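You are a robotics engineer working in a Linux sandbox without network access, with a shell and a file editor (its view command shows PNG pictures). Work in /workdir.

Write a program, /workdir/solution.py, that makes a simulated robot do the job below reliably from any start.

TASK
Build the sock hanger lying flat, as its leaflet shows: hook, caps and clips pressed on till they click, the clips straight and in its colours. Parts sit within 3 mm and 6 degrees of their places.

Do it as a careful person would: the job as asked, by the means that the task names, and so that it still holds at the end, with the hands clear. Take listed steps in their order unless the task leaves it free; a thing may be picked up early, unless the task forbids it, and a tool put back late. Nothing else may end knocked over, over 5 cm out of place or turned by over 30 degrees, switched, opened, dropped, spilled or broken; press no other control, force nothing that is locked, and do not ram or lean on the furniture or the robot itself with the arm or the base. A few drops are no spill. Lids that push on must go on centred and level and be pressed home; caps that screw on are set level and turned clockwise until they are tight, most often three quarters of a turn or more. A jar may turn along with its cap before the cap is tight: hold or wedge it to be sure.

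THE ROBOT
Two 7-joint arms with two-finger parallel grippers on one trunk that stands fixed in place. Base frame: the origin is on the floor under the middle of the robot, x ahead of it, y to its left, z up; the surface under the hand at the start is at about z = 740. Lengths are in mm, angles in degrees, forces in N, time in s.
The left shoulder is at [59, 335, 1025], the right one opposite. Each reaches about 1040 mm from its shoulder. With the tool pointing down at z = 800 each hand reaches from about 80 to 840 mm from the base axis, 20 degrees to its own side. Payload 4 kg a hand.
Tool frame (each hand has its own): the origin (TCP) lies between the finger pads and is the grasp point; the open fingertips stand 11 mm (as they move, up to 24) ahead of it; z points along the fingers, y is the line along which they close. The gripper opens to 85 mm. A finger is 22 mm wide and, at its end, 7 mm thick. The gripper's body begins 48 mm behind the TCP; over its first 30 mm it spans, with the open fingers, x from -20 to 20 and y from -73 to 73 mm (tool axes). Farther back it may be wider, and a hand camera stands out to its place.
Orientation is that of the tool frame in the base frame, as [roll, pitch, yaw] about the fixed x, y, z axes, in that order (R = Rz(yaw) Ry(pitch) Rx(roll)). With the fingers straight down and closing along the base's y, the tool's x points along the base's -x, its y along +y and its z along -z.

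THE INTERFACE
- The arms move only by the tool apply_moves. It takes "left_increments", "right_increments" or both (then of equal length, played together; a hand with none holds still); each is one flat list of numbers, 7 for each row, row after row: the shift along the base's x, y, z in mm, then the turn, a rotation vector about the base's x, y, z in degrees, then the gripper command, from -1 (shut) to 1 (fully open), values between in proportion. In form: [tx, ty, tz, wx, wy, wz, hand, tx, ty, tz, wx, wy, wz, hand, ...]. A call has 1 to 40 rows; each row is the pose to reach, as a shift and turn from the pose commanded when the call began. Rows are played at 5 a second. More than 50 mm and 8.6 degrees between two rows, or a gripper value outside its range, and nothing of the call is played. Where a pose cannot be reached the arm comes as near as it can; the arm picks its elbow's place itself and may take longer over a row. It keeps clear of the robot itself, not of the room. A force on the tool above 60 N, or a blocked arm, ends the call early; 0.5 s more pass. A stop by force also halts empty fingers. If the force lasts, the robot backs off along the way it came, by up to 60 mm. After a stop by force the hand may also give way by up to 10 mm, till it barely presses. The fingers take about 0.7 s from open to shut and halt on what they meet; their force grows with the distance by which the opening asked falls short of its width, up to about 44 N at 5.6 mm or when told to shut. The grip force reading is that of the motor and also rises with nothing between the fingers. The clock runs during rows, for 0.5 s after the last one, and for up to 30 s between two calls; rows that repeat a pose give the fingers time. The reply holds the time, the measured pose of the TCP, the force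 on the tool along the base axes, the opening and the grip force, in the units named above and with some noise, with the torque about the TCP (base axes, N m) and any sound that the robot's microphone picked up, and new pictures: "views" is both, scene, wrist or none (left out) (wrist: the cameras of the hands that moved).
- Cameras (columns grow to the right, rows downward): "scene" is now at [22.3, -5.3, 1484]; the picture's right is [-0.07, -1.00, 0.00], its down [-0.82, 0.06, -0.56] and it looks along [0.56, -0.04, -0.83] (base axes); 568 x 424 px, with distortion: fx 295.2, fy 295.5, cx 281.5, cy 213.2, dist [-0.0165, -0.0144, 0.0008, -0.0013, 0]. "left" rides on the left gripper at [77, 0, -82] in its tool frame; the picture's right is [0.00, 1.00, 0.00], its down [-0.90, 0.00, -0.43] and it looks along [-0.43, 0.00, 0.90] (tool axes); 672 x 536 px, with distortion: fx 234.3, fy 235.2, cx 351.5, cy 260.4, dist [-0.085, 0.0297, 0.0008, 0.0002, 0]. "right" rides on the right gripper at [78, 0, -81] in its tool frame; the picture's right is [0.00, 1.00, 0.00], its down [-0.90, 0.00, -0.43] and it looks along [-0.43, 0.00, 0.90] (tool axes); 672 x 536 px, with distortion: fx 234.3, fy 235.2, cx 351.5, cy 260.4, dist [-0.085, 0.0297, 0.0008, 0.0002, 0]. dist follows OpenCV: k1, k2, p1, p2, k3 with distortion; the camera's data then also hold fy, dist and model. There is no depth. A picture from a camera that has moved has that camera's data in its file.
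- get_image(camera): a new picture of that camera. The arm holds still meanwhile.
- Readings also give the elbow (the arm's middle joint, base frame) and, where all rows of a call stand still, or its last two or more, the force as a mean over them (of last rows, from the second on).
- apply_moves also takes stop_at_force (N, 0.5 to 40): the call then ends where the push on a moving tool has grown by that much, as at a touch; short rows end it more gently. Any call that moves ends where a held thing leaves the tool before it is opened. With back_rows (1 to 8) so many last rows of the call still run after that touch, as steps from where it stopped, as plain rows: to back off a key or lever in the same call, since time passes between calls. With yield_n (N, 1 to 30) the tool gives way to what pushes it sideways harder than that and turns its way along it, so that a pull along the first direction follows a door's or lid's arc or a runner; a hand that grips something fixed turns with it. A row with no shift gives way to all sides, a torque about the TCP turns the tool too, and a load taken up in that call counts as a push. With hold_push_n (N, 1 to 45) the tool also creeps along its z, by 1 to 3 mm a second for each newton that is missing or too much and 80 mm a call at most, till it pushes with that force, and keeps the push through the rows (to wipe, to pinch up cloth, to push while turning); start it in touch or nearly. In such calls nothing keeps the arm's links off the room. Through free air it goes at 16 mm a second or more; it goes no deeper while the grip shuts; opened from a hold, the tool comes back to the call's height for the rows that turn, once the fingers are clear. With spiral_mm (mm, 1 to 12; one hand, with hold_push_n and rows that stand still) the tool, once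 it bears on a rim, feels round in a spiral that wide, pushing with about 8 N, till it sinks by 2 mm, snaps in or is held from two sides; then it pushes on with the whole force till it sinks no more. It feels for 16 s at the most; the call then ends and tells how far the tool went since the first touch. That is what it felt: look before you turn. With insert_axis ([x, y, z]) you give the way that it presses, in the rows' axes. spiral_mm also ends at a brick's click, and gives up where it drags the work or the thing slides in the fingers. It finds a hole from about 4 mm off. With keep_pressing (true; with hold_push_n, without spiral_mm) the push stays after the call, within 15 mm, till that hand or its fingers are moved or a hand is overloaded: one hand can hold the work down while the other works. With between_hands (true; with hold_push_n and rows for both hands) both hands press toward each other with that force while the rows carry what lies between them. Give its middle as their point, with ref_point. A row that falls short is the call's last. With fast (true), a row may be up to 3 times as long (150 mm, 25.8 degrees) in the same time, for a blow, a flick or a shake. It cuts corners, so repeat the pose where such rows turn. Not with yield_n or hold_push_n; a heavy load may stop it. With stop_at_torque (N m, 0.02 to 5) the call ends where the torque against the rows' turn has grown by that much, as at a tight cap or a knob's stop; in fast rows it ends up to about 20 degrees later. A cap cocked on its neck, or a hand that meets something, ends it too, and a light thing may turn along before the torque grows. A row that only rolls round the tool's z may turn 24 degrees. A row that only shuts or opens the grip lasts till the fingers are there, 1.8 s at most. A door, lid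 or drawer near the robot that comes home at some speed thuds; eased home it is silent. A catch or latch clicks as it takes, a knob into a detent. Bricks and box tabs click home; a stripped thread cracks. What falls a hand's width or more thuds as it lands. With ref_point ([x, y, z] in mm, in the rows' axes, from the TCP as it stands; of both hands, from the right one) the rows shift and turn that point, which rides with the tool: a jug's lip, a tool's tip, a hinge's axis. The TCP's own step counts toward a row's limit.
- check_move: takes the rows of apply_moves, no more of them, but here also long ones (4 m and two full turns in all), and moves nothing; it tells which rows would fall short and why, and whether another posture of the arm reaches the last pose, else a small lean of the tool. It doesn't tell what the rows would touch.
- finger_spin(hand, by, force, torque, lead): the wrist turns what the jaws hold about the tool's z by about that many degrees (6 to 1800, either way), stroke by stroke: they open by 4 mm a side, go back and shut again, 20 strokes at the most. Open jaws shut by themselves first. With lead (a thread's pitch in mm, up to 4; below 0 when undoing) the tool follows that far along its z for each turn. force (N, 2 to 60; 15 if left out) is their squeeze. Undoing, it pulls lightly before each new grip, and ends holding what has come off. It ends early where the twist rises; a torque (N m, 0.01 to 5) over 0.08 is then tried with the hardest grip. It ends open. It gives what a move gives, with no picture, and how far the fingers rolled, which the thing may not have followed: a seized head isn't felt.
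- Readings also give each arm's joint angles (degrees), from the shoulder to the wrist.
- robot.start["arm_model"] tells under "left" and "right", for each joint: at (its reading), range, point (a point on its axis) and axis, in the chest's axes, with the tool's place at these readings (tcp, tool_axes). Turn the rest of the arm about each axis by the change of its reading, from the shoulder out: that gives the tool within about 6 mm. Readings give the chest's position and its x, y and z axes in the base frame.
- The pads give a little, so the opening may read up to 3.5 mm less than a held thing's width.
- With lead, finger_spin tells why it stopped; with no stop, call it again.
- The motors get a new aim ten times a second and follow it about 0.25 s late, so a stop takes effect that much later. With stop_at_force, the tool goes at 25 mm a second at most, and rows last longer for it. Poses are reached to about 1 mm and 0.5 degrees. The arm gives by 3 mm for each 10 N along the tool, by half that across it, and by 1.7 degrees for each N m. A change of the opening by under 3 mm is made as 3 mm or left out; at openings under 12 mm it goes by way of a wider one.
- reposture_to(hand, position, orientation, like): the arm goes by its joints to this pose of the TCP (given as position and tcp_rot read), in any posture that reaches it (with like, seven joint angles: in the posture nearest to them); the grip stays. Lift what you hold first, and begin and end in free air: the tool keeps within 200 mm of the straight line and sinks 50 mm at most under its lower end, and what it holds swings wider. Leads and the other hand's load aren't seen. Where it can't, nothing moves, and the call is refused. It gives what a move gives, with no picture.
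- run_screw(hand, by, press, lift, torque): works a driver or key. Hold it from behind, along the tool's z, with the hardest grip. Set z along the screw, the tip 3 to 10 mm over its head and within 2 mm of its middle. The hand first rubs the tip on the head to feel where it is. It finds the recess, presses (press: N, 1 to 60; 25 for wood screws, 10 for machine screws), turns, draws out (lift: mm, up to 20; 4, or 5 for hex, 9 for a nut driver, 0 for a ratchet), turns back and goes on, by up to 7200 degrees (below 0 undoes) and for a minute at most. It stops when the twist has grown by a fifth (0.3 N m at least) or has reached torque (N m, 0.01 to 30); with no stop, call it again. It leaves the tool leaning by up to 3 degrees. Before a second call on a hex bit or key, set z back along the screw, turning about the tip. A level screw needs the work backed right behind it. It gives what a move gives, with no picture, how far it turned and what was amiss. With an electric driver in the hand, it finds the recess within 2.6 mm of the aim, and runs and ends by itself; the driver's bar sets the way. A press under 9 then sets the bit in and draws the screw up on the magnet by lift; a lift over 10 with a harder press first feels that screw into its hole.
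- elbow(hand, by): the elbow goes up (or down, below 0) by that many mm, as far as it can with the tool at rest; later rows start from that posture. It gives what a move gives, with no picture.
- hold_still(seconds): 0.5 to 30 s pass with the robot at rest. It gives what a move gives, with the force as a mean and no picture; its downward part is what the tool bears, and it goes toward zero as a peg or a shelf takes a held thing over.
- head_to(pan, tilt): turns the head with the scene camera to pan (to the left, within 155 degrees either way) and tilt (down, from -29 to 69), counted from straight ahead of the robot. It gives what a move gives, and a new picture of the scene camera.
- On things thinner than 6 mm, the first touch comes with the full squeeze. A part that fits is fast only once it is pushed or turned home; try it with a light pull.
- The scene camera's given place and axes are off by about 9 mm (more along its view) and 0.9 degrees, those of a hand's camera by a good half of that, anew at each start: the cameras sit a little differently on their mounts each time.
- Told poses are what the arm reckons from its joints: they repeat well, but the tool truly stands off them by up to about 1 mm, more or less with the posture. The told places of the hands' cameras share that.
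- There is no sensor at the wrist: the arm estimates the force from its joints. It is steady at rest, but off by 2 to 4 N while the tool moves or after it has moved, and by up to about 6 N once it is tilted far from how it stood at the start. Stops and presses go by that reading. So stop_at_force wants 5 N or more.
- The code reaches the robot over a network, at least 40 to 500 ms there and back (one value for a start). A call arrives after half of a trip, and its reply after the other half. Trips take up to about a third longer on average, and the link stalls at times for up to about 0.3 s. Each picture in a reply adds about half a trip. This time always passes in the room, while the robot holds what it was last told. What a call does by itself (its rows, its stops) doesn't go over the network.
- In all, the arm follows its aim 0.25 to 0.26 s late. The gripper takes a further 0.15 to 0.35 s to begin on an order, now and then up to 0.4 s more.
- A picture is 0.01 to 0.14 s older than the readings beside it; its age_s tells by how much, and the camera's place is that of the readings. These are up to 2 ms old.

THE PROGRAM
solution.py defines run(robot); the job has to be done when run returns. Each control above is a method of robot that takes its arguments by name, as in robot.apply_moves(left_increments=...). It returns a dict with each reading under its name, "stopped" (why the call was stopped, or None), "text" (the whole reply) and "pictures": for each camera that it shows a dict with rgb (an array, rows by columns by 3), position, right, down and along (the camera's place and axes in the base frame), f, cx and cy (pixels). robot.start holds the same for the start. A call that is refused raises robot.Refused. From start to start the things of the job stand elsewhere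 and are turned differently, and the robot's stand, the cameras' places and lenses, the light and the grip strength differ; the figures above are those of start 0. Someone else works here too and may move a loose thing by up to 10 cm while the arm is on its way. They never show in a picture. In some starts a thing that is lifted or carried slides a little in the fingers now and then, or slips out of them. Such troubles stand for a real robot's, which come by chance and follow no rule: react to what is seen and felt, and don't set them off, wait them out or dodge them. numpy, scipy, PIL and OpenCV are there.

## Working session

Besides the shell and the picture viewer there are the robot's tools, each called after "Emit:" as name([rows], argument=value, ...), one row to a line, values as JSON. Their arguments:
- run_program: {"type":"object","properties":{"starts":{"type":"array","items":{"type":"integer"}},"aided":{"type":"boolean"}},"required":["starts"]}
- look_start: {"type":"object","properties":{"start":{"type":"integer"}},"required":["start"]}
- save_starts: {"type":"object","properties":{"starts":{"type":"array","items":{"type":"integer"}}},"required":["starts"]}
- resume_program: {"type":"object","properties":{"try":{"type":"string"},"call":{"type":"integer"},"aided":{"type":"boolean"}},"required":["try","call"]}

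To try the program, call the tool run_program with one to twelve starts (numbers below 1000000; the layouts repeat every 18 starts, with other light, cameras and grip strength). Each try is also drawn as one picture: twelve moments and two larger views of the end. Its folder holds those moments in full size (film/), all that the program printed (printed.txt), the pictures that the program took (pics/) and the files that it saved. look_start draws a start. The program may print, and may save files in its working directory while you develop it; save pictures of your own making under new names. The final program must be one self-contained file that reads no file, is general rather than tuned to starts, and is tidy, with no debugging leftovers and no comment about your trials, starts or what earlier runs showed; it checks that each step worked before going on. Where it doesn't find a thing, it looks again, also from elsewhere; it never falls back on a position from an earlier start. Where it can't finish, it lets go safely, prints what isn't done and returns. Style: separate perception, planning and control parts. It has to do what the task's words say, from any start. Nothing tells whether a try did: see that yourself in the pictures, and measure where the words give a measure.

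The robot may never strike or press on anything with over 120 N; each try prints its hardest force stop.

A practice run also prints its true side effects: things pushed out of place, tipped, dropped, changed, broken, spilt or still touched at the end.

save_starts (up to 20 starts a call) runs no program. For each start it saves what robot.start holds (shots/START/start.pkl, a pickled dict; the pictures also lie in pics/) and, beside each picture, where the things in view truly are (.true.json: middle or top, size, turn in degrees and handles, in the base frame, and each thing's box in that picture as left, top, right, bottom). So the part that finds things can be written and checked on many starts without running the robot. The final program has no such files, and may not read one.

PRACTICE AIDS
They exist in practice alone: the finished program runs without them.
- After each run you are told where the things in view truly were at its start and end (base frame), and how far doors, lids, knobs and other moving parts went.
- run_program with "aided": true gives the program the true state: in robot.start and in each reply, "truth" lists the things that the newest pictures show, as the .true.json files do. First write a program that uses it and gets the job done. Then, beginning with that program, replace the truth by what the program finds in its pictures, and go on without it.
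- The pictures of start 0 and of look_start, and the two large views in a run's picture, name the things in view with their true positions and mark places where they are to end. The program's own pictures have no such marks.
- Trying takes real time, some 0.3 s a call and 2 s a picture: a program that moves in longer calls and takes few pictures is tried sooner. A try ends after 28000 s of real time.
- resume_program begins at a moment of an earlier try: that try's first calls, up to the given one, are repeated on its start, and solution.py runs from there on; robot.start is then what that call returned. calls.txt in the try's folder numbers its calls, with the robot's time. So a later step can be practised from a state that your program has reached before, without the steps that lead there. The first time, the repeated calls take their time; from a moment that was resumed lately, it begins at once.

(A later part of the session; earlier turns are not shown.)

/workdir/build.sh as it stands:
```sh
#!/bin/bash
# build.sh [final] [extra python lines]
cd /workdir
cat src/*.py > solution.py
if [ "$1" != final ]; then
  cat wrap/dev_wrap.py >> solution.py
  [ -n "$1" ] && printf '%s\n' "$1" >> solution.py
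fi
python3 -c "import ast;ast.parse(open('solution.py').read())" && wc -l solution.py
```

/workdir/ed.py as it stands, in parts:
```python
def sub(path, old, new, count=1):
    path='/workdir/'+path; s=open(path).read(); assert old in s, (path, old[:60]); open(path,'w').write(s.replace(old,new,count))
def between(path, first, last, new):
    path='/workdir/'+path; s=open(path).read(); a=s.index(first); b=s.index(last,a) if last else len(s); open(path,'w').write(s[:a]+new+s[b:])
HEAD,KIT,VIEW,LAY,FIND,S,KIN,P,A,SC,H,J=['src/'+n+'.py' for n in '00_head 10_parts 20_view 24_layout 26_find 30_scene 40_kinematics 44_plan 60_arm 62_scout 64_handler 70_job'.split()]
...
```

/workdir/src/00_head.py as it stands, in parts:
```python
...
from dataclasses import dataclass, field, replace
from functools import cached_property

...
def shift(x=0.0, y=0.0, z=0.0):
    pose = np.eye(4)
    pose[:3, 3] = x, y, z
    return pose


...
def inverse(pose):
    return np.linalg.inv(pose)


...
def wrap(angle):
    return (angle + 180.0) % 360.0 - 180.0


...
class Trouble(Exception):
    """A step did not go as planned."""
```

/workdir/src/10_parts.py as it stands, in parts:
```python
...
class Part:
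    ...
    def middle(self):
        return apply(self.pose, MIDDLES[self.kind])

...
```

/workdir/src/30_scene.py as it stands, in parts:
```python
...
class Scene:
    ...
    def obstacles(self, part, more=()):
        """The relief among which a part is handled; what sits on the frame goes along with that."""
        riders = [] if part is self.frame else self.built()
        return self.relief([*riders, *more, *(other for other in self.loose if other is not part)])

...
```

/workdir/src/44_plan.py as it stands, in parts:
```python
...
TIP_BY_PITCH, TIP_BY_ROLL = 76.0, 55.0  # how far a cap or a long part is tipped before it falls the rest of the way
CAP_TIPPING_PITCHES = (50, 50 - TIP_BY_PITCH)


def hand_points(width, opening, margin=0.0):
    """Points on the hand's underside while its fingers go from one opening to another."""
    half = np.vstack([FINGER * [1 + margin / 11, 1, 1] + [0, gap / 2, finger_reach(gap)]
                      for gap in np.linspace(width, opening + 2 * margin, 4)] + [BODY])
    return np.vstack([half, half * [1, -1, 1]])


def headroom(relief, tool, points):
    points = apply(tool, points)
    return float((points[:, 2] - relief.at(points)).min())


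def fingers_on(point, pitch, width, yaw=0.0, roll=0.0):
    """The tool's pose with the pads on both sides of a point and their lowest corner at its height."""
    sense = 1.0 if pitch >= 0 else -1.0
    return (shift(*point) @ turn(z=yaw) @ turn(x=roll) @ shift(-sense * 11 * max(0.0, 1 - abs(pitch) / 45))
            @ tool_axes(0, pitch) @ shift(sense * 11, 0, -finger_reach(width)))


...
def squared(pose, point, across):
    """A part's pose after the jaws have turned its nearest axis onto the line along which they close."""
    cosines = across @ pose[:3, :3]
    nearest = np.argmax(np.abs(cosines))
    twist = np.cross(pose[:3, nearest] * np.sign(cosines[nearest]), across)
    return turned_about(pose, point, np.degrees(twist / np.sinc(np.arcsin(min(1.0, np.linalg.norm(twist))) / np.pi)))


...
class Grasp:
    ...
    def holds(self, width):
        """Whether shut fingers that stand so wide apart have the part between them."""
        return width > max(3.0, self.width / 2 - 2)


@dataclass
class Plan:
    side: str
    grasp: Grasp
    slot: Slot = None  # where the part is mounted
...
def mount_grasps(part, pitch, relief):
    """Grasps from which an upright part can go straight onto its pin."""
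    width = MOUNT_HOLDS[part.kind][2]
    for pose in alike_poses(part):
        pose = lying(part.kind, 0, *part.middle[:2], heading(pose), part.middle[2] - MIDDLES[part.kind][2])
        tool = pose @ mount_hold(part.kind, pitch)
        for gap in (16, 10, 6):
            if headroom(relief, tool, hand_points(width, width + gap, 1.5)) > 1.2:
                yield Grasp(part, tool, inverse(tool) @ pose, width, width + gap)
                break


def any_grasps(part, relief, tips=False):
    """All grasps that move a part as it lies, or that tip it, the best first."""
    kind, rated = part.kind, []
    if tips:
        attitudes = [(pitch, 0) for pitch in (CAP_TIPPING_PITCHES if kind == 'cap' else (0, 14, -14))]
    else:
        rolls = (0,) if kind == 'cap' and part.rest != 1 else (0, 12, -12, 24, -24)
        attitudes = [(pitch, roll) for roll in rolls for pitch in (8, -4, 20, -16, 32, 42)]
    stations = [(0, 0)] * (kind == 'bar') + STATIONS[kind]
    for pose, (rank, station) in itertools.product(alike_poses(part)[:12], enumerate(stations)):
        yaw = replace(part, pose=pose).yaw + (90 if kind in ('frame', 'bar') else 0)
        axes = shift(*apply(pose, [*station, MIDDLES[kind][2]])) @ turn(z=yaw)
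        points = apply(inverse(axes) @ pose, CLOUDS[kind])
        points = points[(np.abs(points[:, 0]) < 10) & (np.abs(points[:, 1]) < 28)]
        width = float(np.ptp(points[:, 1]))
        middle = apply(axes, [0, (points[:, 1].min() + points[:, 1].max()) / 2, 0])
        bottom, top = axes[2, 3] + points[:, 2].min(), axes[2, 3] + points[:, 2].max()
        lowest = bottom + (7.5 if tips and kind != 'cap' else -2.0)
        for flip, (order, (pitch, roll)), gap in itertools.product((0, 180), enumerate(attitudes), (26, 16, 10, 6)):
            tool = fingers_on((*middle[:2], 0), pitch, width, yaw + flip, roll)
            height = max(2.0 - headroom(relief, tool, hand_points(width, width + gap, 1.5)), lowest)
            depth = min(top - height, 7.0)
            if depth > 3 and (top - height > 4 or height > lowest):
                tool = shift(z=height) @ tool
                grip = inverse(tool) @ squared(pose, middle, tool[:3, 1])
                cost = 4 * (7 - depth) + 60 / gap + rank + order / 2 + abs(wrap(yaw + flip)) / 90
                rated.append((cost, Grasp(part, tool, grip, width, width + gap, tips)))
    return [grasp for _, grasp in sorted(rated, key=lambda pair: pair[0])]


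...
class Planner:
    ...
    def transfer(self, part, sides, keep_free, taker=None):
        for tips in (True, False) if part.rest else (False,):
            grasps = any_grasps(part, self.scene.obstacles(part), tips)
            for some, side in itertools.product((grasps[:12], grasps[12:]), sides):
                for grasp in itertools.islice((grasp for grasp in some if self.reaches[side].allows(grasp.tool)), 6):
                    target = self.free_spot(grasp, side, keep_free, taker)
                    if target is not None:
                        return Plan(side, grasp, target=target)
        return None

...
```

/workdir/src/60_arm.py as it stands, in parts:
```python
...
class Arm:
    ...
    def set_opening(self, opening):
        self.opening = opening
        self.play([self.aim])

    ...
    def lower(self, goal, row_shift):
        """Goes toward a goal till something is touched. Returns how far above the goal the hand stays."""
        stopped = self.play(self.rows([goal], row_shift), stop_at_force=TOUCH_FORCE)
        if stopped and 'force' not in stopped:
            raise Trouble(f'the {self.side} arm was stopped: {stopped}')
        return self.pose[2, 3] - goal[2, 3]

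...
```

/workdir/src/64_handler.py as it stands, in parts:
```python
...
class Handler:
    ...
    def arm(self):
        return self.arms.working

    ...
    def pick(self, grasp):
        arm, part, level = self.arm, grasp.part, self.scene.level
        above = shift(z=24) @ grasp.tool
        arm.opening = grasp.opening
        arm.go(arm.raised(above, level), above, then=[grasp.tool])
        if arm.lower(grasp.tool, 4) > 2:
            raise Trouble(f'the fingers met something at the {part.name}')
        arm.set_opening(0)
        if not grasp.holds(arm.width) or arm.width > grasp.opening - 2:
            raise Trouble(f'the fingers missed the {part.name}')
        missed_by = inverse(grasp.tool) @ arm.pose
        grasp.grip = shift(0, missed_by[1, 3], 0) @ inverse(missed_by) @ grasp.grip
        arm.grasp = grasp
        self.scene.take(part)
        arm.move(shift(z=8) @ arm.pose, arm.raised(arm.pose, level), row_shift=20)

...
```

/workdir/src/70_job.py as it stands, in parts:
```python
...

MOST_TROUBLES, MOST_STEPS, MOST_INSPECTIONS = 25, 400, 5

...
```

```bash
cd /workdir && cat t_sim.py && cat wrap/dev_wrap.py && cat dev.py && cat lg
```

```text
from dev import *
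def ps(pose): return f'[{pose[0,3]:.0f} {pose[1,3]:.0f} {pose[2,3]:.1f} h{heading(pose):.0f}]'
def ts(pose):
    y = heading(pose @ DOWN); r = rotation_vector(turn(z=-y) @ pose @ DOWN)
    return f'[{pose[0,3]:.0f} {pose[1,3]:.0f} {pose[2,3]:.1f} y{y:.0f} p{-r[1]:.0f} r{r[0]:.0f}]'
def load(s):
    parts,st=pickle.load(open(f'data/scene{s}.pkl','rb')); B,rim,L=LAY[s]
    sc=Scene(B,rim,parts[0][2]); sc.leaflet=L
    sc.steps=building_steps('red yellow blue blue yellow red'.split(),'blue red yellow yellow red blue'.split())
    sc.loose+=[Part(*p) for p in parts[1:]]
    R={side:Reach(Kinematics(st,side),side) for side in SIDES}
    for a,b in (SIDES,SIDES[::-1]): R[a].set_room(middle=B[1,3],half_width=TABLE_WIDTH/2-10,leaflet=L,leaflet_width=LEAFLET_WIDTH+20)
    for a,b in (SIDES,SIDES[::-1]): R[a].set_room(other_hand=place_of(R[b].parking)+[30,0,0])
    return sc,R
def sim(s,verbose=True):
    sc,R=load(s); pl=Planner(sc,R); side='right'; n=0; tr=0; T=0; sw=0
    while (slots:=sc.next_slots()) and n<70:
        done=False
        for part,slot in itertools.product(sc.loose,slots):
            if part.kind==slot.kind in('frame','bar') and pl.in_place(part): sc.fill(slot,part); done=True; break
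        if done: continue
        t0=time.time(); plan=pl.next_plan(slots,side); n+=1; T+=time.time()-t0
        if plan is None: print(s,'NO PLAN',[x.name for x in slots],[(p.name,p.rest,ps(p.pose)) for p in sc.loose if p.kind==slots[0].kind]); return
        sw+=side!=plan.side; side=plan.side; g=plan.grasp; p=g.part
        if verbose: print(f'{time.time()-t0:.1f}s',side[0],p.name,f'r{p.rest} t{p.tilt:.0f}',ps(p.pose),ts(g.tool),f'w{g.width:.0f}/{g.opening:.0f}','->',plan.slot.name if plan.slot else ps(plan.target)+ts(plan.target@inverse(g.grip)))
        sc.take(p)
        if plan.slot: p.pose=sc.place(plan.slot); sc.fill(plan.slot,p)
        else:
            tr+=1; p.pose,p.rest=landing(replace(p,pose=plan.target),g.tips,sc.level); sc.loose.append(p); sc.passed_on=p; sc.fresh=[p]
    print(s,'done' if not slots else 'STUCK',n,'plans',tr,'transfers',sw,'switches',f'{T:.0f}s',flush=True)
if __name__=='__main__':
    ss=eval(sys.argv[1])
    for s in ss: sim(s,len(ss)<3)


# ---------------------------------------------------------------- development logging
import pickle, time, traceback, functools
np.set_printoptions(suppress=True, precision=2, linewidth=250)
LOG = open('log.txt', 'w')
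DEV = dict(depth=0, calls=0, looks=[], t=0.0, cpu=time.process_time())
def P(*a): print('  ' * DEV['depth'] + ' '.join(str(x) for x in a), file=LOG, flush=True)
def ps(pose): return f'[{pose[0,3]:.1f} {pose[1,3]:.1f} {pose[2,3]:.1f} h{heading(pose):.1f} t{np.degrees(np.arccos(np.clip(pose[2,2],-1,1))):.1f}]'
def ts(pose):
    y = heading(pose @ DOWN); r = rotation_vector(turn(z=-y) @ pose @ DOWN)
    return f'[{pose[0,3]:.1f} {pose[1,3]:.1f} {pose[2,3]:.1f} y{y:.1f} p{-r[1]:.1f} r{r[0]:.1f}]'
def show(x):
    if isinstance(x, Part): return f'{x.name} r{x.rest} {ps(x.pose)} s{x.score:.2f}'
    if isinstance(x, Slot): return f'<{x.name}>'
    if isinstance(x, Grasp): return f'G({show(x.part)} tool{ts(x.tool)} w{x.width:.1f} o{x.opening:.1f})'
    if isinstance(x, Plan): return f'Plan({x.side} {show(x.grasp)} -> {show(x.slot) if x.slot else ps(x.target)})'
    if isinstance(x, View): return f'view{getattr(x, "number", "")}'
    if isinstance(x, np.ndarray): return (ts(x) if x[2, 2] < -0.2 else ps(x)) if x.shape == (4, 4) else str(x)
    if isinstance(x, (list, tuple)): return '(' + ', '.join(show(y) for y in x[:12]) + ')'
    if isinstance(x, float): return f'{x:.2f}'
    return str(x)[:80]
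def traced(owner, name, result=True, args=True):
    f = getattr(owner, name) if owner else globals()[name]
    @functools.wraps(f)
    def g(*a, **k):
        P(f'> {name}', *(show(x) for x in a[1 if owner else 0:] if args)); DEV['depth'] += 1; t0 = time.process_time()
        try: r = f(*a, **k)
        finally: DEV['depth'] -= 1
        if result and r is not None: P(f'< {name}', show(r), f'({time.process_time() - t0:.1f}s)')
        return r
    setattr(owner, name, g) if owner else globals().__setitem__(name, g)
class Spy:
    def __init__(self, robot): self.r, self.start, self.Refused = robot, robot.start, robot.Refused
    def __getattr__(self, name):
        def call(**k):
            try: o = getattr(self.r, name)(**k)
            except self.Refused as x: P('REFUSED', name, x); raise
            DEV['calls'] += 1; DEV['t'] = o.get('t', DEV['t']); DEV['reply'] = o
            side = k.get('hand') or k.get('camera') or ('left' if 'left_increments' in k else 'right')
            if name != 'get_image':
                pose = shift(*o[side + '_position']); pose[:3, :3] = Rotation.from_euler('xyz', o[side + '_tcp_rot'], degrees=True).as_matrix()
                n = len(k.get(side + '_increments', ())) // 7
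                P(f'#{DEV["calls"]} {DEV["t"]:.0f}s {side[0]} {name if not n else n}', ts(pose), 'F', np.array(o.get(side + '_mean force', o[side + '_contact_force'])).round(0), f'w{o[side + "_width"]}',
                  {a: b for a, b in k.items() if a in ('stop_at_force', 'hold_push_n')} or '', 'STOP ' + str(o['stopped'])[-50:] if o.get('stopped') else '', 'HEARD ' + str(o['heard']) if o.get('heard') else '')
            return o
        return call
_look = Arm.look
def look(self):
    v = _look(self); v.number = DEV['calls'] + 1; b = DEV.get('builder'); sc = b and b.scene
    parts = lambda l: [(p.kind, p.colour, p.pose.copy(), p.rest) for p in l]
    DEV['looks'].append(dict(n=v.number, side=self.side, tool=v.tool, width=v.width, mount=self.camera.mount, cast=self.camera.cast, calibrated=self.camera.calibrated,
        held=self.grasp and parts([self.held])[0], truth=DEV['reply'].get('truth'),
        scene=sc and dict(board=sc.board, rim=sc.rim, leaflet=sc.leaflet, frame=sc.frame.pose, bar=sc.bar and sc.bar.pose, loose=parts(sc.loose), slots=[(s.colour, s.filled) for s in sc.slots])))
    P(f'#{DEV["calls"]} picture {v.number:03d}_{self.side}')
    return v
Arm.look = look
_observe = Scene.observe
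def observe(self, view, focus, radius, held=None):
    t0 = time.process_time(); before = {id(p): (p, p.pose) for p in self.loose}; _observe(self, view, focus, radius, held)
    P(f'observe {show(view)} {np.array(focus)} {radius:.0f} ({time.process_time() - t0:.1f}s)')
    for p in self.loose:
        if id(p) not in before: P('   new', show(p))
        elif p in self.fresh: P('   fresh', show(p), 'moved', (p.pose - before[id(p)][1])[:3, 3])
    for p, _ in before.values():
        if p not in self.loose: P('   gone', show(p))
Scene.observe = observe
_track = Scene.track
def track(self, view, rail, held=None):
    b = rail.pose; f = _track(self, view, rail, held); P('track', rail.kind, f'{f:.2f}', ps(rail.pose), 'moved', ps(inverse(b) @ rail.pose)); return f
Scene.track = track
_held = find_held
def find_held(view, part):
    r = _held(view, part); d = inverse(part.pose) @ r.pose; P('held', show(r), 'moved', d[:3, 3], rotation_vector(d)); return r
for _o, _names in ((Scout, 'find_workplace survey read_leaflet look_at review search'), (Builder, 'recover'),
                   (Handler, 'pick lay_down thread thread_link press_with_fingertips mount straighten withdraw')):
    for _n in _names.split(): traced(_o, _n)
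traced(Planner, 'next_plan', args=False); traced(Scene, 'fill'); traced(Scene, 'loosen'); traced(Arm, 'press'); traced(None, 'calibrate', args=False)
_seat = Scene.seat_error
def seat_error(self, view, slot):
    r = _seat(self, view, slot); P('seat', slot.name, None if r is None else ps(r)); return r
Scene.seat_error = seat_error
_inspect = Scout.inspect
def inspect(self):
    r = _inspect(self); P('INSPECTED', '; '.join(f"{s.name[4:]} " + ('None' if e is None else f'{e[0,3]:.1f} {e[1,3]:.1f} h{heading(e):.1f}') for s, e in r.items())); return r
Scout.inspect = inspect
_init = Scout.__init__
def __init__(self, arms): DEV['builder'] = self; _init(self, arms)
Scout.__init__ = __init__
_Tinit = Trouble.__init__
def _t(self, *a): P('!! TROUBLE', *a); _Tinit(self, *a)
Trouble.__init__ = _t
_run = run
def run(robot):
    try: _run(Spy(robot))
    except Exception: P(traceback.format_exc()); print(traceback.format_exc()[-900:])
    finally:
        P('END', DEV['calls'], 'calls', DEV['t'], 's; cpu', round(time.process_time() - DEV['cpu']))
        pickle.dump(dict(looks=DEV['looks'], start={k: v for k, v in robot.start.items() if k != 'pictures'}), open('looks.pkl', 'wb'))
import pickle,glob,time,sys
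for _f in sorted(glob.glob('/workdir/src/*.py')): exec(compile(open(_f).read(),_f,'exec'))
np.set_printoptions(suppress=True,precision=2,linewidth=200)
def data(s): return pickle.load(open(f'/workdir/data/{s}.pkl','rb'))
def save(n,im): cv2.imwrite('/workdir/v/'+n,np.ascontiguousarray(im[...,::-1]))
def grid(ims,n):
    h=max(i.shape[0] for i in ims); w=max(i.shape[1] for i in ims)
    ims=[np.pad(i,((0,h-i.shape[0]),(0,w-i.shape[1]),(0,0))) for i in ims]; ims+=[ims[0]*0]*(-len(ims)%n)
    return np.vstack([np.hstack(ims[i:i+n]) for i in range(0,len(ims),n)])
def label(im,t,y=14): return cv2.putText(np.ascontiguousarray(im),str(t),(2,y),0,.45,(0,255,0),1)
def nominal(D):
    F=np.array([t for t in D['things'] if 'frame' in t['name']][0]['centre'])
    fx,y0=515+50*round((F[0]-515)/50),-15+50*round((F[1]+15)/50)
    if abs(F[0]-548)<2: fx=615
    return fx-65,y0
def true_pose(t):
    k=t['name'].split()[-1]; c=(np.min(HULLS[k],0)+np.max(HULLS[k],0))/2
    return shift(*t['centre'])@turn(z=t['yaw']+90)@shift(*-c)
def cast_of(D,side):
    bx,y0=nominal(D); X,Y=np.meshgrid(np.arange(-150,150,5)+bx,np.arange(-420,420,5)+y0); B=np.stack([X,Y,X*0+749],-1)
    p=[p for p in D['pics'] if p['side']==side and p['tag']=='cal'][1]; v=View(p,Camera(),p['tool'],p['width']); uv=v.pixels(B)
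    l=sample(v.logs,uv)[sample(v.clear,uv)>0]; return np.median(l-l[:,1:2],0)-WOOD_TINT
def overlay(v,shape,pose,im=None,z=1,col=(0,255,0),colour=None):
    if im is None: im=cv2.resize(v.rgb,None,fx=z,fy=z,interpolation=cv2.INTER_CUBIC)
    px,n,_=v.outline(shape,inverse(v.pose)@pose)
    for q in (px+.5)*z-.5:
        x,y=np.round(q).astype(int)
        if 0<=x<im.shape[1] and 0<=y<im.shape[0]: im[y,x]=col
    return im
CAL=pickle.load(open('/workdir/data/cal.pkl','rb'))
def views_of(s,D=None):
    D=D or data(s); cams={side:Camera(CAL[s,side][0],CAL[s,side][1],True) for side in SIDES}; out=[]
    for p in D['pics']:
        v=View(p,cams[p['side']],p['tool'],p['width']); v.tag=p['tag'] if isinstance(p['tag'],str) else 'part'; v.side=p['side']; v.truth=p['truth']
        v.target=None if isinstance(p['tag'],str) else p['tag'][1]; out.append(v)
    return D,out
def crop(v,X,r,z,im=None):
    c=v.pixels(np.array(X,float)); im=cv2.resize(v.rgb,None,fx=z,fy=z,interpolation=cv2.INTER_CUBIC) if im is None else im
    return cv2.getRectSubPix(im,(2*r*z,2*r*z),tuple((c+.5)*z))
LAY=pickle.load(open('/workdir/data/lay.pkl','rb'))
def hidden_of(s,v): return grown(v.mask(SHAPES['frame'],CAL[s,v.side][2])|v.mask(LEAFLET_STAND,LAY[s][2]),6)
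import json
from PIL import Image
def run_dir(r): return sorted(glob.glob(f'/workdir/runs/*{r}*'))[-1]
_L={}
def looks(r):
    d=run_dir(r)
    if d not in _L: _L[d]=pickle.load(open(d+'/looks.pkl','rb'))
    return _L[d]['looks']
def relook(r,n):
    """view, scene, held as they were when picture n was taken"""
    d=run_dir(r); L=[l for l in looks(r) if l['n']==n][0]
    fs=sorted((f for f in glob.glob(d+'/pics/*.png') if not f.split('/')[-1].startswith('000')),key=lambda f:int(f.split('/')[-1].split('_')[0]))
    f=fs[len(fs)-len(looks(r))+[l['n'] for l in looks(r)].index(n)][:-4]; p=json.load(open(f+'.json')); p['rgb']=np.array(Image.open(f+'.png').convert('RGB'))
    v=View(p,Camera(L['mount'],L['cast'],L['calibrated']),L['tool'],L['width']); v.truth=L['truth']; v.number=n; S=L['scene']; sc=None
    if S:
        sc=Scene(S['board'],S['rim'],S['frame']); sc.leaflet=S['leaflet']
        sc.loose=[sc.frame if q[0]=='frame' else Part(*q) for q in S['loose']]
        if S['slots']:
            cs=[c for c,_ in S['slots']]; sc.steps=building_steps(cs[-12:-6],cs[-6:])
            for s,(c,fl) in zip(sc.slots,S['slots']): s.filled=fl
        if S['bar'] is not None: sc.bar=Part('bar','teal',S['bar'])
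    return v,sc,L['held'] and Part(*L['held'])
def draw_scene(v,sc,held=None,z=2):
    im=cv2.resize(v.rgb,None,fx=z,fy=z,interpolation=cv2.INTER_CUBIC)
    for p in sc.built(): overlay(v,SHAPES[p.kind],p.pose,im,z,(0,255,0))
    for p in sc.loose: overlay(v,SHAPES[p.kind],p.pose,im,z,(255,0,255))
    if held: overlay(v,SHAPES[held.kind],held.pose,im,z,(255,255,255))
    return im
#!/bin/bash
# lg RUN FROM TO : compact log;  lg RUN g PATTERN
f=$(ls -d runs/*$1* | tail -1)/log.txt
c() { sed "s/{'stop_at_force': \([0-9]*\)}/s\1/; s/{'hold_push_n': \([0-9]*\)}/H\1/; s/  */ /g; s/ *$//; s/; the commanded pose is now the measured one//; s/ t0.0\]/]/g; s/ 749.[0-9] / /g" | cut -c1-${W:-170}; }
if [ "$2" = g ]; then grep -nE "$3" $f | c; else sed -n "$2,$3p" $f | grep -v 'next_plan$' | c; fi
```

```bash
cd /workdir && cat src/40_kinematics.py
```

```text
# ======================================================================================
# Planning: the arm's reach and the room
# ======================================================================================

CAMERA_IN_TOOL = np.array([77.0, 0.0, -82.0])
WRIST_IN_TOOL = np.array([0.0, 0.0, -310.0])
HAND_BALLS = np.array([  # x, y, z in the tool frame and radius
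    [0, 0, 5, 22], [0, 30, -20, 22], [0, -30, -20, 22], [0, 52, -60, 23], [0, -52, -60, 23],
    [0, 0, -90, 42], [77, 0, -92, 34], [0, 0, -150, 48], [0, 0, -230, 48], [0, 0, -310, 55]], float)
ELBOW_RADIUS = 80.0
JOINT_MARGIN = np.array([8.0, 6.0, 8.0, 3.0, 8.0, 4.0, 8.0])
LEAST_ELBOW_BEND, LEAST_WRIST_BEND = 18.0, 14.0
JOINT_STIFFNESS = np.array([930.0] * 4 + [415.0] * 3)  # N m per radian
GIVE_ALONG, GIVE_ACROSS, GIVE_AROUND = 0.32, 0.06, 1.2  # of the hand itself: mm per N, and degrees per N m
ROW_SHIFT, ROW_TURN = 45.0, 8.0


class Kinematics:
    """One arm's joints, and how they move when the tool is led along a path."""

    def __init__(self, start, side):
        model, chest = start['arm_model'][side], np.array(start['chest position'])
        self.zero = np.array(model['at'], float)
        self.points = np.array(model['point']) + chest
        self.axes = np.array(model['axis']) / np.linalg.norm(model['axis'], axis=1)[:, None]
        self.cross = np.array([np.cross(np.eye(3), axis) for axis in self.axes])
        self.tool = shift(*(np.array(model['tcp']) + chest))
        self.tool[:3, :3] = Rotation.from_matrix(np.array(model['tool_axes']).T).as_matrix()
        limits = np.array(model['range'])
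        self.low, self.high = limits[:, 0] + JOINT_MARGIN, limits[:, 1] - JOINT_MARGIN
        self.low[3], self.low[5] = LEAST_ELBOW_BEND, LEAST_WRIST_BEND
        self.shoulder = self.points[1]

    def forward(self, joints):
        """The tool's pose, a point on each joint's axis, and the Jacobian (m and rad)."""
        angles = np.radians(joints - self.zero)[:, None, None]
        turns = np.eye(3) + np.sin(angles) * self.cross + (1 - np.cos(angles)) * self.cross @ self.cross
        pose, points, axes = np.eye(4), np.empty((7, 3)), np.empty((7, 3))
        for i, (point, rotation) in enumerate(zip(self.points, turns)):
            points[i], axes[i] = pose[:3, :3] @ point + pose[:3, 3], pose[:3, :3] @ self.axes[i]
            pose[:3, :3] = pose[:3, :3] @ rotation
            pose[:3, 3] = points[i] - pose[:3, :3] @ point
        pose = pose @ self.tool
        return pose, points, np.vstack([np.cross(axes, pose[:3, 3] - points).T / 1000, axes.T])

    def follow(self, joints, goal):
        """The joints after the least motion that brings the tool to a near pose, or None."""
        for _ in range(8):
            pose, _, jacobian = self.forward(joints)
            twist = goal[:3, :3] @ pose[:3, :3].T
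            error = np.r_[(goal[:3, 3] - pose[:3, 3]) / 1000, (twist - twist.T)[[2, 0, 1], [1, 2, 0]] / 2]
            if np.abs(error).max() < 1e-3:
                return joints
            step = np.linalg.solve(jacobian @ jacobian.T + 1e-5 * np.eye(6), error)
            joints = joints + np.degrees(jacobian.T @ step)
        return None

    def give(self, joints, lever):
        """The shift and turn that have to be asked of the tool for each newton of push down at a lever."""
        pose, _, jacobian = self.forward(joints)
        torque, along = np.cross(lever / 1000, -UP), -pose[2, 2] * pose[:3, 2]
        motion = jacobian @ (jacobian.T @ np.r_[-UP, torque] / JOINT_STIFFNESS)
        return (motion[:3] * 1000 + GIVE_ALONG * along - GIVE_ACROSS * (UP + along),
                np.degrees(motion[3:]) + GIVE_AROUND * torque)

    def swivel(self, joints):
        """How far the elbow has swung to the left of its highest place."""
        points = self.forward(joints)[1]
        reach = points[5] - points[1]
        left = np.cross(UP, reach)
        top = np.cross(reach, left)
        elbow = points[3] - points[1]
        return np.degrees(np.arctan2(elbow @ left / np.linalg.norm(left), elbow @ top / np.linalg.norm(top)))

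    def with_swivel(self, joints, swivel):
        """The joints that hold the tool still while the elbow swings to this angle, or None."""
        pose = self.forward(joints)[0]
        for _ in range(30):
            now = self.swivel(joints)
            if abs(swivel - now) < 1:
                return joints
            idle = np.linalg.svd(self.forward(joints)[2])[2][-1]
            step = (swivel - now) / (self.swivel(joints + idle) - now)
            joints = self.follow(joints + idle * np.clip(step, -10, 10), pose)
            if joints is None:
                break
        return None

    def path(self, joints, start, goal, row_shift=ROW_SHIFT):
        """Evenly spaced poses to the goal, turning the way round that the wrist allows."""
        yaws = [heading(pose @ DOWN) for pose in (start, goal)]
        tilts = [rotation_vector(turn(z=-yaw) @ pose @ DOWN) for yaw, pose in zip(yaws, (start, goal))]
        reaches = [apply(pose, WRIST_IN_TOOL) - self.shoulder for pose in (start, goal)]
        swing = wrap(np.degrees(np.arctan2(reaches[1][1], reaches[1][0]) - np.arctan2(reaches[0][1], reaches[0][0])))
        sense = -np.sign(self.axes[6] @ self.tool[:3, 2])
        spin = wrap(yaws[1] - yaws[0])
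        if abs(spin) > 20:
            spin = min((spin - 360, spin, spin + 360), key=lambda s: abs(joints[6] + sense * (s - swing)))
        travel = goal[:3, 3] - start[:3, 3]
        count = int(np.ceil(max(1, np.linalg.norm(travel) / row_shift,
                                (abs(spin) + np.linalg.norm(tilts[1] - tilts[0])) / ROW_TURN)))
        return [shift(*(start[:3, 3] + s * travel)) @ turn(z=yaws[0] + s * spin)
                @ turn(*(tilts[0] + s * (tilts[1] - tilts[0]))) @ DOWN for s in np.arange(1, count + 1) / count]

    def rehearse(self, joints, goals, room, spare=0.0):
        """The joints after passing through the goals, or None if a limit or the room is in the way."""
        pose = self.forward(joints)[0]
        low, high = np.minimum(self.low + spare, joints - 2), np.maximum(self.high - spare, joints + 2)
        least = min(spare, self.clearance(joints, room) - 2)
        for goal in goals:
            for pose in self.path(joints, pose, goal):
                joints = self.follow(joints, pose)
                if joints is None or np.any(joints < low) or np.any(joints > high):
                    return None
                if self.clearance(joints, room) < least:
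                    return None
        return joints

    def clearance(self, joints, room):
        pose, points, _ = self.forward(joints)
        balls = np.vstack([np.c_[apply(pose, HAND_BALLS[:, :3]), HAND_BALLS[:, 3]],
                           np.c_[[(points[3] + points[5]) / 2, points[3]], [ELBOW_RADIUS] * 2],
                           np.c_[apply(pose, room.load), np.zeros(len(room.load))]])
        return room.clearance(balls[:, :3], balls[:, 3])


@dataclass
class Room:
    """What an arm has to keep clear of: the walls at the table's sides, the leaflet and the other hand."""
    middle: float = 0.0
    half_width: float = 500.0
    leaflet: np.ndarray = None  # the middle of its lower edge; x points to its back, y along the edge
    leaflet_width: float = TABLE_WIDTH
    other_hand: np.ndarray = None
    load: np.ndarray = field(default_factory=lambda: np.zeros((0, 3)))  # points of a held part, in the tool frame

    def clearance(self, centres, radii):
        gaps = self.half_width - np.abs(centres[:, 1] - self.middle)
        if self.other_hand is not None:
            apart = centres - self.other_hand
            gaps = np.minimum(gaps, np.linalg.norm(np.c_[apart[:, :2], np.minimum(apart[:, 2], 0)], axis=1) - 110)
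        if self.leaflet is not None:
            x, y, z = apply(inverse(self.leaflet), centres).T
            lean = np.radians(LEAFLET_LEAN)
            outside = np.array([z * np.sin(lean) - x * np.cos(lean), np.abs(y) - self.leaflet_width / 2,
                                z - LEAFLET_HEIGHT * np.cos(lean)])
            gaps = np.minimum(gaps, np.linalg.norm(np.maximum(outside, 0), axis=0))
        return float((gaps - radii).min() - 6)


class Reach:
    """Finds the ways by which one arm gets to poses."""
    SWING_HEIGHT = 880.0  # the elbow is swung only with the hand this high
    LONGEST, EASY = 718.0, (460.0, 650.0)  # distances from the shoulder to the wrist

    def __init__(self, kinematics, side):
        self.kinematics, self.outward = kinematics, 1 if side == 'left' else -1
        self.room, self.known = Room(), {}
        self.neutral = shift(500, 260 * self.outward, self.SWING_HEIGHT) @ tool_axes(0, 0)
        joints = kinematics.zero
        for pose in kinematics.path(joints, kinematics.tool, self.neutral):
            joints = kinematics.with_swivel(kinematics.follow(joints, pose), 0)
        self.postures = [kinematics.with_swivel(joints, swivel) for swivel in (0, 15, -15)]

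    @property
    def parking(self):
        """Where the hand waits while the other works."""
        aside = min(400, self.outward * self.room.middle + self.room.half_width - 140)
        return shift(250, self.outward * aside, 1000) @ tool_axes(0, 0)

    def set_room(self, **changes):
        self.room, self.known = replace(self.room, **changes), {}

    def stretch(self, wrists):
        return np.linalg.norm(wrists - self.kinematics.shoulder, axis=-1)

    def strain(self, wrists):
        """How far wrist places lie outside the easy range."""
        stretch = self.stretch(wrists)
        return np.maximum(0, np.maximum(self.EASY[0] - stretch, stretch - self.EASY[1]))

    def allows(self, pose, rise=50.0):
        """Whether the hand can come down to a pose from above."""
        if self.stretch(apply(pose, WRIST_IN_TOOL)) > self.LONGEST:
            return False
        key = (*np.round(pose[:3, 3] / 3), *np.round(pose[:3, :3] * 40).ravel(), rise)
            self.known[key] = any(self.kinematics.rehearse(joints, [shift(z=rise) @ pose, pose], self.room, 4) is not None
                                  for joints in self.postures)

    def route(self, joints, goals, then, load):
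        """Legs to the goals, from which the arm can then go on, or None.

        A leg is a list of poses, and the joints to which the elbow is swung before it or None.
        """
        kinematics, room = self.kinematics, replace(self.room, load=load)

        def onward(joints, legs, swivels):
            for swivel in swivels:
                start = joints if swivel is None else kinematics.with_swivel(joints, swivel)
                if start is None or kinematics.clearance(start, room) < min(0, kinematics.clearance(joints, room)):
                    continue
                end = kinematics.rehearse(start, legs[0] + (then if len(legs) == 1 else []), room)
                if end is None or swivel is None and len(legs) == 1 and abs(kinematics.swivel(end)) > 30:
                    continue
                rest = onward(end, legs[1:], (None, 0, 15, -15, 30, -30)) if len(legs) > 1 else []
                if rest is not None:
                    return [(None if swivel is None else start, legs[0])] + rest
            return None

        pose = kinematics.forward(joints)[0]
        high = at_height(pose, max(pose[2, 3], self.SWING_HEIGHT))
        for legs in ([goals], [[high], goals], [[self.neutral], goals], [[high], [self.neutral], goals]):
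            route = onward(joints, legs, [None])
            if route:
                return route
        return None

    def viewpoints(self, point, gap, yaw, pitch, roll=0.0, ray=-27.0):
        """Poses from which the camera sees a point from that far, along a ray that many degrees off the fingers."""
        outward = np.r_[(point - self.kinematics.shoulder)[:2], 0]
        for lean in (0, 10, -10, 20, -20, 30):
            axes = turn(*np.cross(outward, UP) * lean / np.linalg.norm(outward)) @ tool_axes(yaw, pitch, roll)
            sight = CAMERA_IN_TOOL + gap * np.array([np.sin(np.radians(ray)), 0, np.cos(np.radians(ray))])
            yield shift(*(point - apply(axes, sight))) @ axes
```

```bash
cd /workdir && (time python3 t_sim.py '[5]' | cut -c1-200 | head -12) 2>&1; (python3 t_sim.py '[17]' | cut -c1-200 | head -14) 2>&1; ls shots | head -30; ls data | head -60
```

```text
0.4s r red clip r0 t0 [618 73 749.0 h-90] [618 95 776.4 y90 p8 r-0] w18/44 -> [607 -403 749.0 h-0][584 -403 776.4 y180 p8 r-0]
0.4s r yellow clip r0 t0 [650 -69 749.0 h-5] [625 -67 776.4 y-5 p8 r-0] w18/44 -> [703 -271 749.0 h-0][677 -271 776.4 y-0 p8 r-0]
0.3s r red clip r0 t0 [596 -179 749.0 h87] [594 -204 776.4 y87 p8 r-0] w18/44 -> [595 -259 749.0 h-0][569 -259 776.4 y-0 p8 r-0]
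0.1s r teal hook r0 t0 [742 -351 749.0 h40] [740 -352 782.0 y40 p12 r-0] w15/31 -> the hook
0.3s r teal bar r0 t0 [525 -66 749.0 h-0] [530 -67 776.0 y90 p8 r-0] w27/53 -> [594 -66 749.0 h0][599 -67 776.0 y90 p8 r-0]
0.1s l grey link r0 t0 [729 356 749.0 h173] [727 356 777.3 y-7 p12 r-0] w12/28 -> the left link
0.5s r grey link r0 t0 [849 -499 740.0 h91] [839 -512 771.8 y-88 p-4 r24] w12/18 -> [541 -163 749.0 h90][539 -150 782.6 y90 p-4 r-0]
0.1s r grey link r0 t0 [541 -163 749.0 h90] [541 -165 777.3 y90 p12 r-0] w12/28 -> the right link
0.1s r black cap r0 t0 [858 -236 740.0 h0] [854 -236 768.3 y-0 p20 r-0] w16/32 -> the frame's right cap
0.1s r black cap r0 t0 [730 -393 749.0 h0] [727 -393 776.7 y-0 p12 r-0] w16/32 -> the bar's right cap
0.1s l black cap r0 t0 [817 59 749.0 h0] [813 59 777.3 y-0 p20 r-0] w16/32 -> the frame's left cap
0.1s l black cap r0 t0 [857 240 740.0 h0] [853 240 768.3 y-0 p20 r-0] w16/32 -> the bar's left cap

real	0m4.461s
user	0m4.385s
sys	0m0.257s
0.4s r blue clip r0 t0 [603 141 749.0 h-73] [597 163 776.4 y107 p8 r-0] w18/44 -> [628 -157 749.0 h0][606 -157 776.4 y-180 p8 r-0]
0.4s r blue clip r0 t0 [587 12 749.0 h107] [594 -10 776.4 y-73 p8 r-0] w18/44 -> [640 -217 749.0 h0][618 -217 776.4 y-180 p8 r-0]
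0.5s r teal hook r0 t0 [760 -382 749.0 h-180] [707 -382 773.0 y0 p8 r-0] w51/77 -> [518 -85 749.0 h0][571 -85 773.0 y-180 p8 r-0]
0.0s r teal hook r0 t0 [518 -85 749.0 h0] [516 -85 782.0 y0 p12 r-0] w15/31 -> the hook
0.3s r teal bar r0 t0 [493 12 749.0 h-15] [497 9 776.0 y75 p8 r-0] w27/53 -> [544 35 749.0 h-0][549 33 776.0 y90 p8 r-0]
0.8s r grey link r0 t0 [899 -228 740.0 h150] [890 -235 773.7 y-35 p19 r24] w12/18 -> [718 -265 749.0 h-30][716 -261 784.6 y-30 p20 r-0]
0.1s r grey link r0 t0 [718 -265 749.0 h-30] [716 -264 777.3 y-30 p12 r-0] w12/28 -> the right link
0.6s l grey link r0 t5 [806 415 746.6 h163] [805 416 768.9 y-17 p8 r-0] w12/38 -> [706 419 753.8 h0][703 419 775.9 y0 p13 r-0]
0.1s l grey link r0 t0 [706 419 749.0 h0] [704 419 777.3 y0 p12 r-0] w12/28 -> the left link
0.1s l black cap r0 t0 [769 259 749.0 h0] [767 259 776.7 y-0 p12 r-0] w16/32 -> the frame's left cap
0.1s l black cap r0 t0 [804 337 740.0 h0] [802 337 767.7 y-0 p12 r-0] w16/32 -> the bar's left cap
0.1s r black cap r0 t0 [707 -196 749.0 h0] [705 -196 776.7 y-0 p12 r-0] w16/32 -> the frame's right cap
0.2s l black cap r0 t0 [799 -57 740.0 h0] [793 -57 768.3 y-0 p28 r-0] w16/32 -> the bar's right cap
0.1s l yellow clip r0 t0 [446 218 749.0 h177] [472 216 777.4 y177 p12 r-0] w19/35 -> the frame's clip 2
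0
1
10
11
12
13
14
15
16
17
18
2
22
24
3
4
41
5
6
7
8
9
0.pkl
1.pkl
10.pkl
11.pkl
12.pkl
13.pkl
14.pkl
15.pkl
16.pkl
17.pkl
2.pkl
3.pkl
4.pkl
5.pkl
6.pkl
7.pkl
8.pkl
9.pkl
cal.pkl
lay.pkl
scene0.pkl
scene1.pkl
scene10.pkl
scene11.pkl
scene12.pkl
scene13.pkl
scene14.pkl
scene15.pkl
scene16.pkl
scene17.pkl
scene2.pkl
scene3.pkl
scene4.pkl
scene5.pkl
scene6.pkl
scene7.pkl
scene8.pkl
scene9.pkl
```

```bash
cd /workdir && cat ed.py && cat > t_tmp.py <<'EOF'
from ed import *
sub(P,'''CAP_TIPPING_PITCHES = (50, 50 - TIP_BY_PITCH)
''','''CAP_TIPPING_PITCHES = (50, 50 - TIP_BY_PITCH)
GRASP_PITCHES, GRASP_ROLLS = (8, -4, 20, -16, 32, -28, 42), (0, 10, 15, 19, 24)  # a leaning hand reaches farther
SNUG_GAP = 6.0  # the least by which the fingers stand wider than a part as they come down
''')
sub(P,'''        return width > max(3.0, self.width / 2 - 2)
''','''        return width > max(3.0, self.width / 2 - 2)

    @property
    def sink(self):
        """How much higher the hand has to stay till its fingers are nearly shut, if one hangs lower."""
        return (self.opening - self.width - SNUG_GAP) / 2 * abs(self.tool[2, 1])
''')
sub(P,"        for gap in (16, 10, 6):\n","        for gap in (16, 10, SNUG_GAP):\n")
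between(P,'def any_grasps(','    stations = [(0, 0)]','''def any_grasps(part, relief, tips=False, roll=0):
    """All grasps that move a part as it lies, or that tip it, the best first."""
    kind, rated = part.kind, []
    pitches = GRASP_PITCHES if not tips else CAP_TIPPING_PITCHES if kind == 'cap' else (0, 14, -14)
    attitudes = list(itertools.product(pitches, {roll, -roll}))
''')
EOF
python3 t_tmp.py && sed -n '/^def any_grasps/,/^def let_go_at/p' src/44_plan.py
```

```text
def sub(path, old, new, count=1):
    path='/workdir/'+path; s=open(path).read(); assert old in s, (path, old[:60]); open(path,'w').write(s.replace(old,new,count))
def between(path, first, last, new):
    path='/workdir/'+path; s=open(path).read(); a=s.index(first); b=s.index(last,a) if last else len(s); open(path,'w').write(s[:a]+new+s[b:])
HEAD,KIT,VIEW,LAY,FIND,S,KIN,P,A,SC,H,J=['src/'+n+'.py' for n in '00_head 10_parts 20_view 24_layout 26_find 30_scene 40_kinematics 44_plan 60_arm 62_scout 64_handler 70_job'.split()]
W='wrap/dev_wrap.py'
def any_grasps(part, relief, tips=False, roll=0):
    """All grasps that move a part as it lies, or that tip it, the best first."""
    kind, rated = part.kind, []
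    pitches = GRASP_PITCHES if not tips else CAP_TIPPING_PITCHES if kind == 'cap' else (0, 14, -14)
    attitudes = list(itertools.product(pitches, {roll, -roll}))
    stations = [(0, 0)] * (kind == 'bar') + STATIONS[kind]
    for pose, (rank, station) in itertools.product(alike_poses(part)[:12], enumerate(stations)):
        yaw = replace(part, pose=pose).yaw + (90 if kind in ('frame', 'bar') else 0)
        axes = shift(*apply(pose, [*station, MIDDLES[kind][2]])) @ turn(z=yaw)
        points = apply(inverse(axes) @ pose, CLOUDS[kind])
        points = points[(np.abs(points[:, 0]) < 10) & (np.abs(points[:, 1]) < 28)]
        width = float(np.ptp(points[:, 1]))
        middle = apply(axes, [0, (points[:, 1].min() + points[:, 1].max()) / 2, 0])
        bottom, top = axes[2, 3] + points[:, 2].min(), axes[2, 3] + points[:, 2].max()
        lowest = bottom + (7.5 if tips and kind != 'cap' else -2.0)
        for flip, (order, (pitch, roll)), gap in itertools.product((0, 180), enumerate(attitudes), (26, 16, 10, 6)):
            tool = fingers_on((*middle[:2], 0), pitch, width, yaw + flip, roll)
            height = max(2.0 - headroom(relief, tool, hand_points(width, width + gap, 1.5)), lowest)
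            depth = min(top - height, 7.0)
            if depth > 3 and (top - height > 4 or height > lowest):
                tool = shift(z=height) @ tool
                grip = inverse(tool) @ squared(pose, middle, tool[:3, 1])
                cost = 4 * (7 - depth) + 60 / gap + rank + order / 2 + abs(wrap(yaw + flip)) / 90
                rated.append((cost, Grasp(part, tool, grip, width, width + gap, tips)))
    return [grasp for _, grasp in sorted(rated, key=lambda pair: pair[0])]


def let_go_at(grasp, pose, level):
```

```bash
cd /workdir && cat > t_tmp.py <<'EOF'
from ed import *
between(P,'        for flip, (order, (pitch, roll)), gap in','    return [grasp for _, grasp in sorted(rated','''        for flip, (order, (pitch, roll)) in itertools.product((0, 180), enumerate(attitudes)):
            tool = fingers_on((*middle[:2], 0), pitch, width, yaw + flip, roll)
            slant, grip = abs(tool[2, 1]) / 2, squared(pose, middle, tool[:3, 1])
            rooms = {gap: headroom(relief, tool, hand_points(width, width + gap, 1.5)) + slant * (gap - SNUG_GAP)
                     for gap in (26, 16, 10, SNUG_GAP)}
            for gap, room in rooms.items():
                height = max((1.0 if roll else 2.0) - min(room, rooms[SNUG_GAP]), lowest)
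                if top - height > max(3.5, 2 + slant * width):
                    cost = 4 * max(0.0, 7 - top + height) + 60 / gap + rank + order / 2 + abs(wrap(yaw + flip)) / 90
                    raised = shift(z=height) @ tool
                    rated.append((cost, Grasp(part, raised, inverse(raised) @ grip, width, width + gap, tips)))
''')
sub(P,'''        for tips in (True, False) if part.rest else (False,):
            grasps = any_grasps(part, self.scene.obstacles(part), tips)
''','''        relief = self.scene.obstacles(part)
        for tips, roll in [(True, 0)] * bool(part.rest) + [(False, roll) for roll in GRASP_ROLLS]:
            grasps = any_grasps(part, relief, tips, roll)
''')
sub(H,'''        if arm.lower(grasp.tool, 4) > 2:
            raise Trouble(f'the fingers met something at the {part.name}')
''','''        short = arm.lower(shift(z=grasp.sink) @ grasp.tool, 4)
        if short < 2 and grasp.sink > 0.5:
            arm.set_opening(grasp.width + SNUG_GAP)
            short = arm.lower(grasp.tool, 2) / 2
        if short > 2:
            raise Trouble(f'the fingers met something at the {part.name}')
''')
sub(H,"above = shift(z=24) @ grasp.tool","above = shift(z=24 + grasp.sink) @ grasp.tool")
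EOF
python3 t_tmp.py; (python3 t_sim.py '[5]' | cut -c1-200 | grep -E "link|done|NO") 2>&1; (python3 t_sim.py '[17]' | cut -c1-200 | grep -E "link|done|NO") 2>&1; python3 t_sim.py 'list(range(18))'
```

```text
0.1s l grey link r0 t0 [729 356 749.0 h173] [727 356 777.3 y-7 p12 r-0] w12/28 -> the left link
0.5s r grey link r0 t0 [849 -499 740.0 h91] [843 -508 771.7 y89 p-16 r-15] w12/18 -> [757 -487 749.0 h-0][766 -486 781.6 y180 p-16 r-0]
0.1s r grey link r0 t0 [757 -487 749.0 h-0] [754 -487 777.3 y-0 p12 r-0] w12/28 -> the right link
5 done 25 plans 6 transfers 5 switches 3s
1.3s r grey link r0 t0 [899 -228 740.0 h150] [891 -233 772.1 y-34 p19 r19] w12/38 -> [574 -313 749.0 h60][577 -310 782.4 y-120 p20 r-0]
0.1s r grey link r0 t0 [574 -313 749.0 h60] [573 -315 777.3 y60 p12 r-0] w12/28 -> the right link
0.3s l grey link r0 t5 [806 415 746.6 h163] [805 416 768.9 y-17 p8 r-0] w12/38 -> [706 419 753.8 h0][703 419 775.9 y0 p13 r-0]
0.1s l grey link r0 t0 [706 419 749.0 h0] [704 419 777.3 y0 p12 r-0] w12/28 -> the left link
17 done 27 plans 8 transfers 5 switches 5s
0 done 27 plans 8 transfers 6 switches 4s
1 done 26 plans 7 transfers 7 switches 3s
2 done 26 plans 7 transfers 4 switches 3s
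3 done 29 plans 10 transfers 4 switches 4s
4 done 25 plans 6 transfers 3 switches 3s
5 done 25 plans 6 transfers 5 switches 3s
6 done 28 plans 9 transfers 6 switches 4s
7 done 27 plans 8 transfers 7 switches 3s
8 done 28 plans 9 transfers 4 switches 4s
9 done 26 plans 7 transfers 4 switches 3s
10 done 27 plans 8 transfers 5 switches 6s
11 done 26 plans 7 transfers 3 switches 3s
12 done 29 plans 10 transfers 5 switches 4s
13 done 24 plans 5 transfers 6 switches 2s
14 done 28 plans 9 transfers 6 switches 4s
15 done 26 plans 7 transfers 4 switches 3s
16 done 30 plans 11 transfers 4 switches 5s
17 done 27 plans 8 transfers 5 switches 5s
```

```bash
cd /workdir && cat > t_tmp.py <<'EOF'
from ed import *
between(P,'        for flip, (order, (pitch, roll)) in','    return [grasp for _, grasp in sorted(rated','''        for flip, (order, (pitch, roll)) in itertools.product((0, 180), enumerate(attitudes)):
            centred = fingers_on((*middle[:2], 0), pitch, width, yaw + flip, roll)
            slant, held = abs(centred[2, 1]) / 2, squared(pose, middle, centred[:3, 1])
            for left, right in GRASP_GAPS:
                tool = shift(*axes[:3, 1] * (left - right) / 2) @ centred
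                room = min(headroom(relief, tool, hand_points(width, width + gap, 1.5)) + slant * (gap - SNUG_GAP)
                           for gap in (left + right, SNUG_GAP))
                height = max((1.0 if roll else 2.0) - room, lowest)
                if top - height > max(3.5, 2 + slant * width):
                    cost = (4 * max(0.0, 7 - top + height) + 15 / left + 15 / right + rank + order / 2
                            + abs(wrap(yaw + flip)) / 90)
                    grip = inverse(shift(z=height) @ centred) @ held
                    rated.append((cost, Grasp(part, shift(z=height) @ tool, grip, width, width + left + right, tips)))
''')
sub(P,'''SNUG_GAP = 6.0  # the least by which the fingers stand wider than a part as they come down
''','''GRASP_GAPS = ((13, 13), (8, 8), (5, 5), (3, 13), (13, 3), (3, 3))  # between a part and the fingers as they come down
SNUG_GAP = 6.0  # the least that they add up to
''')
sub(P,'''def hand_points(width, opening, margin=0.0):''','''@lru_cache(maxsize=200)
def hand_points(width, opening, margin=0.0):''')
sub(HEAD,'from functools import cached_property','from functools import cached_property, lru_cache')
EOF
python3 t_tmp.py; (python3 t_sim.py '[5]' | cut -c1-200 | grep -E "link|done|NO") 2>&1; (python3 t_sim.py '[17]' | cut -c1-200 | grep -E "link|done|NO") 2>&1; python3 t_sim.py 'list(range(18))'
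```

```text
0.1s l grey link r0 t0 [729 356 749.0 h173] [727 356 777.3 y-7 p12 r-0] w12/28 -> the left link
0.6s r grey link r0 t0 [849 -499 740.0 h91] [848 -508 771.2 y89 p-16 r-15] w12/28 -> [757 -487 749.0 h-0][766 -486 781.0 y180 p-16 r-0]
0.1s r grey link r0 t0 [757 -487 749.0 h-0] [754 -487 777.3 y-0 p12 r-0] w12/28 -> the right link
5 done 25 plans 6 transfers 5 switches 3s
2.0s r grey link r0 t0 [899 -228 740.0 h150] [900 -242 771.4 y-33 p20 r15] w12/28 -> [718 -265 749.0 h-30][726 -269 781.3 y-30 p20 r-0]
0.1s r grey link r0 t0 [718 -265 749.0 h-30] [716 -264 777.3 y-30 p12 r-0] w12/28 -> the right link
0.3s l grey link r0 t5 [806 415 746.6 h163] [805 416 768.9 y-17 p8 r-0] w12/38 -> [706 419 753.8 h0][703 419 775.9 y0 p13 r-0]
0.1s l grey link r0 t0 [706 419 749.0 h0] [704 419 777.3 y0 p12 r-0] w12/28 -> the left link
17 done 27 plans 8 transfers 5 switches 5s
0 done 27 plans 8 transfers 6 switches 4s
1 done 26 plans 7 transfers 7 switches 4s
2 done 26 plans 7 transfers 4 switches 3s
3 done 29 plans 10 transfers 4 switches 4s
4 done 25 plans 6 transfers 3 switches 3s
5 done 25 plans 6 transfers 5 switches 3s
6 done 28 plans 9 transfers 6 switches 5s
7 done 27 plans 8 transfers 7 switches 3s
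8 done 28 plans 9 transfers 4 switches 4s
9 done 26 plans 7 transfers 4 switches 3s
10 done 27 plans 8 transfers 5 switches 6s
11 done 26 plans 7 transfers 3 switches 3s
12 done 29 plans 10 transfers 5 switches 4s
13 done 24 plans 5 transfers 6 switches 2s
14 done 28 plans 9 transfers 6 switches 4s
15 done 26 plans 7 transfers 4 switches 3s
16 done 30 plans 11 transfers 4 switches 5s
17 done 27 plans 8 transfers 5 switches 5s
```

```bash
cd /workdir && sed -i 's/^MOST_TROUBLES, MOST_STEPS, MOST_INSPECTIONS = 25/MOST_TROUBLES, MOST_STEPS, MOST_INSPECTIONS = 25/' src/70_job.py && ./build.sh 'MOST_TROUBLES = 12'
```

```text
2461 solution.py
```

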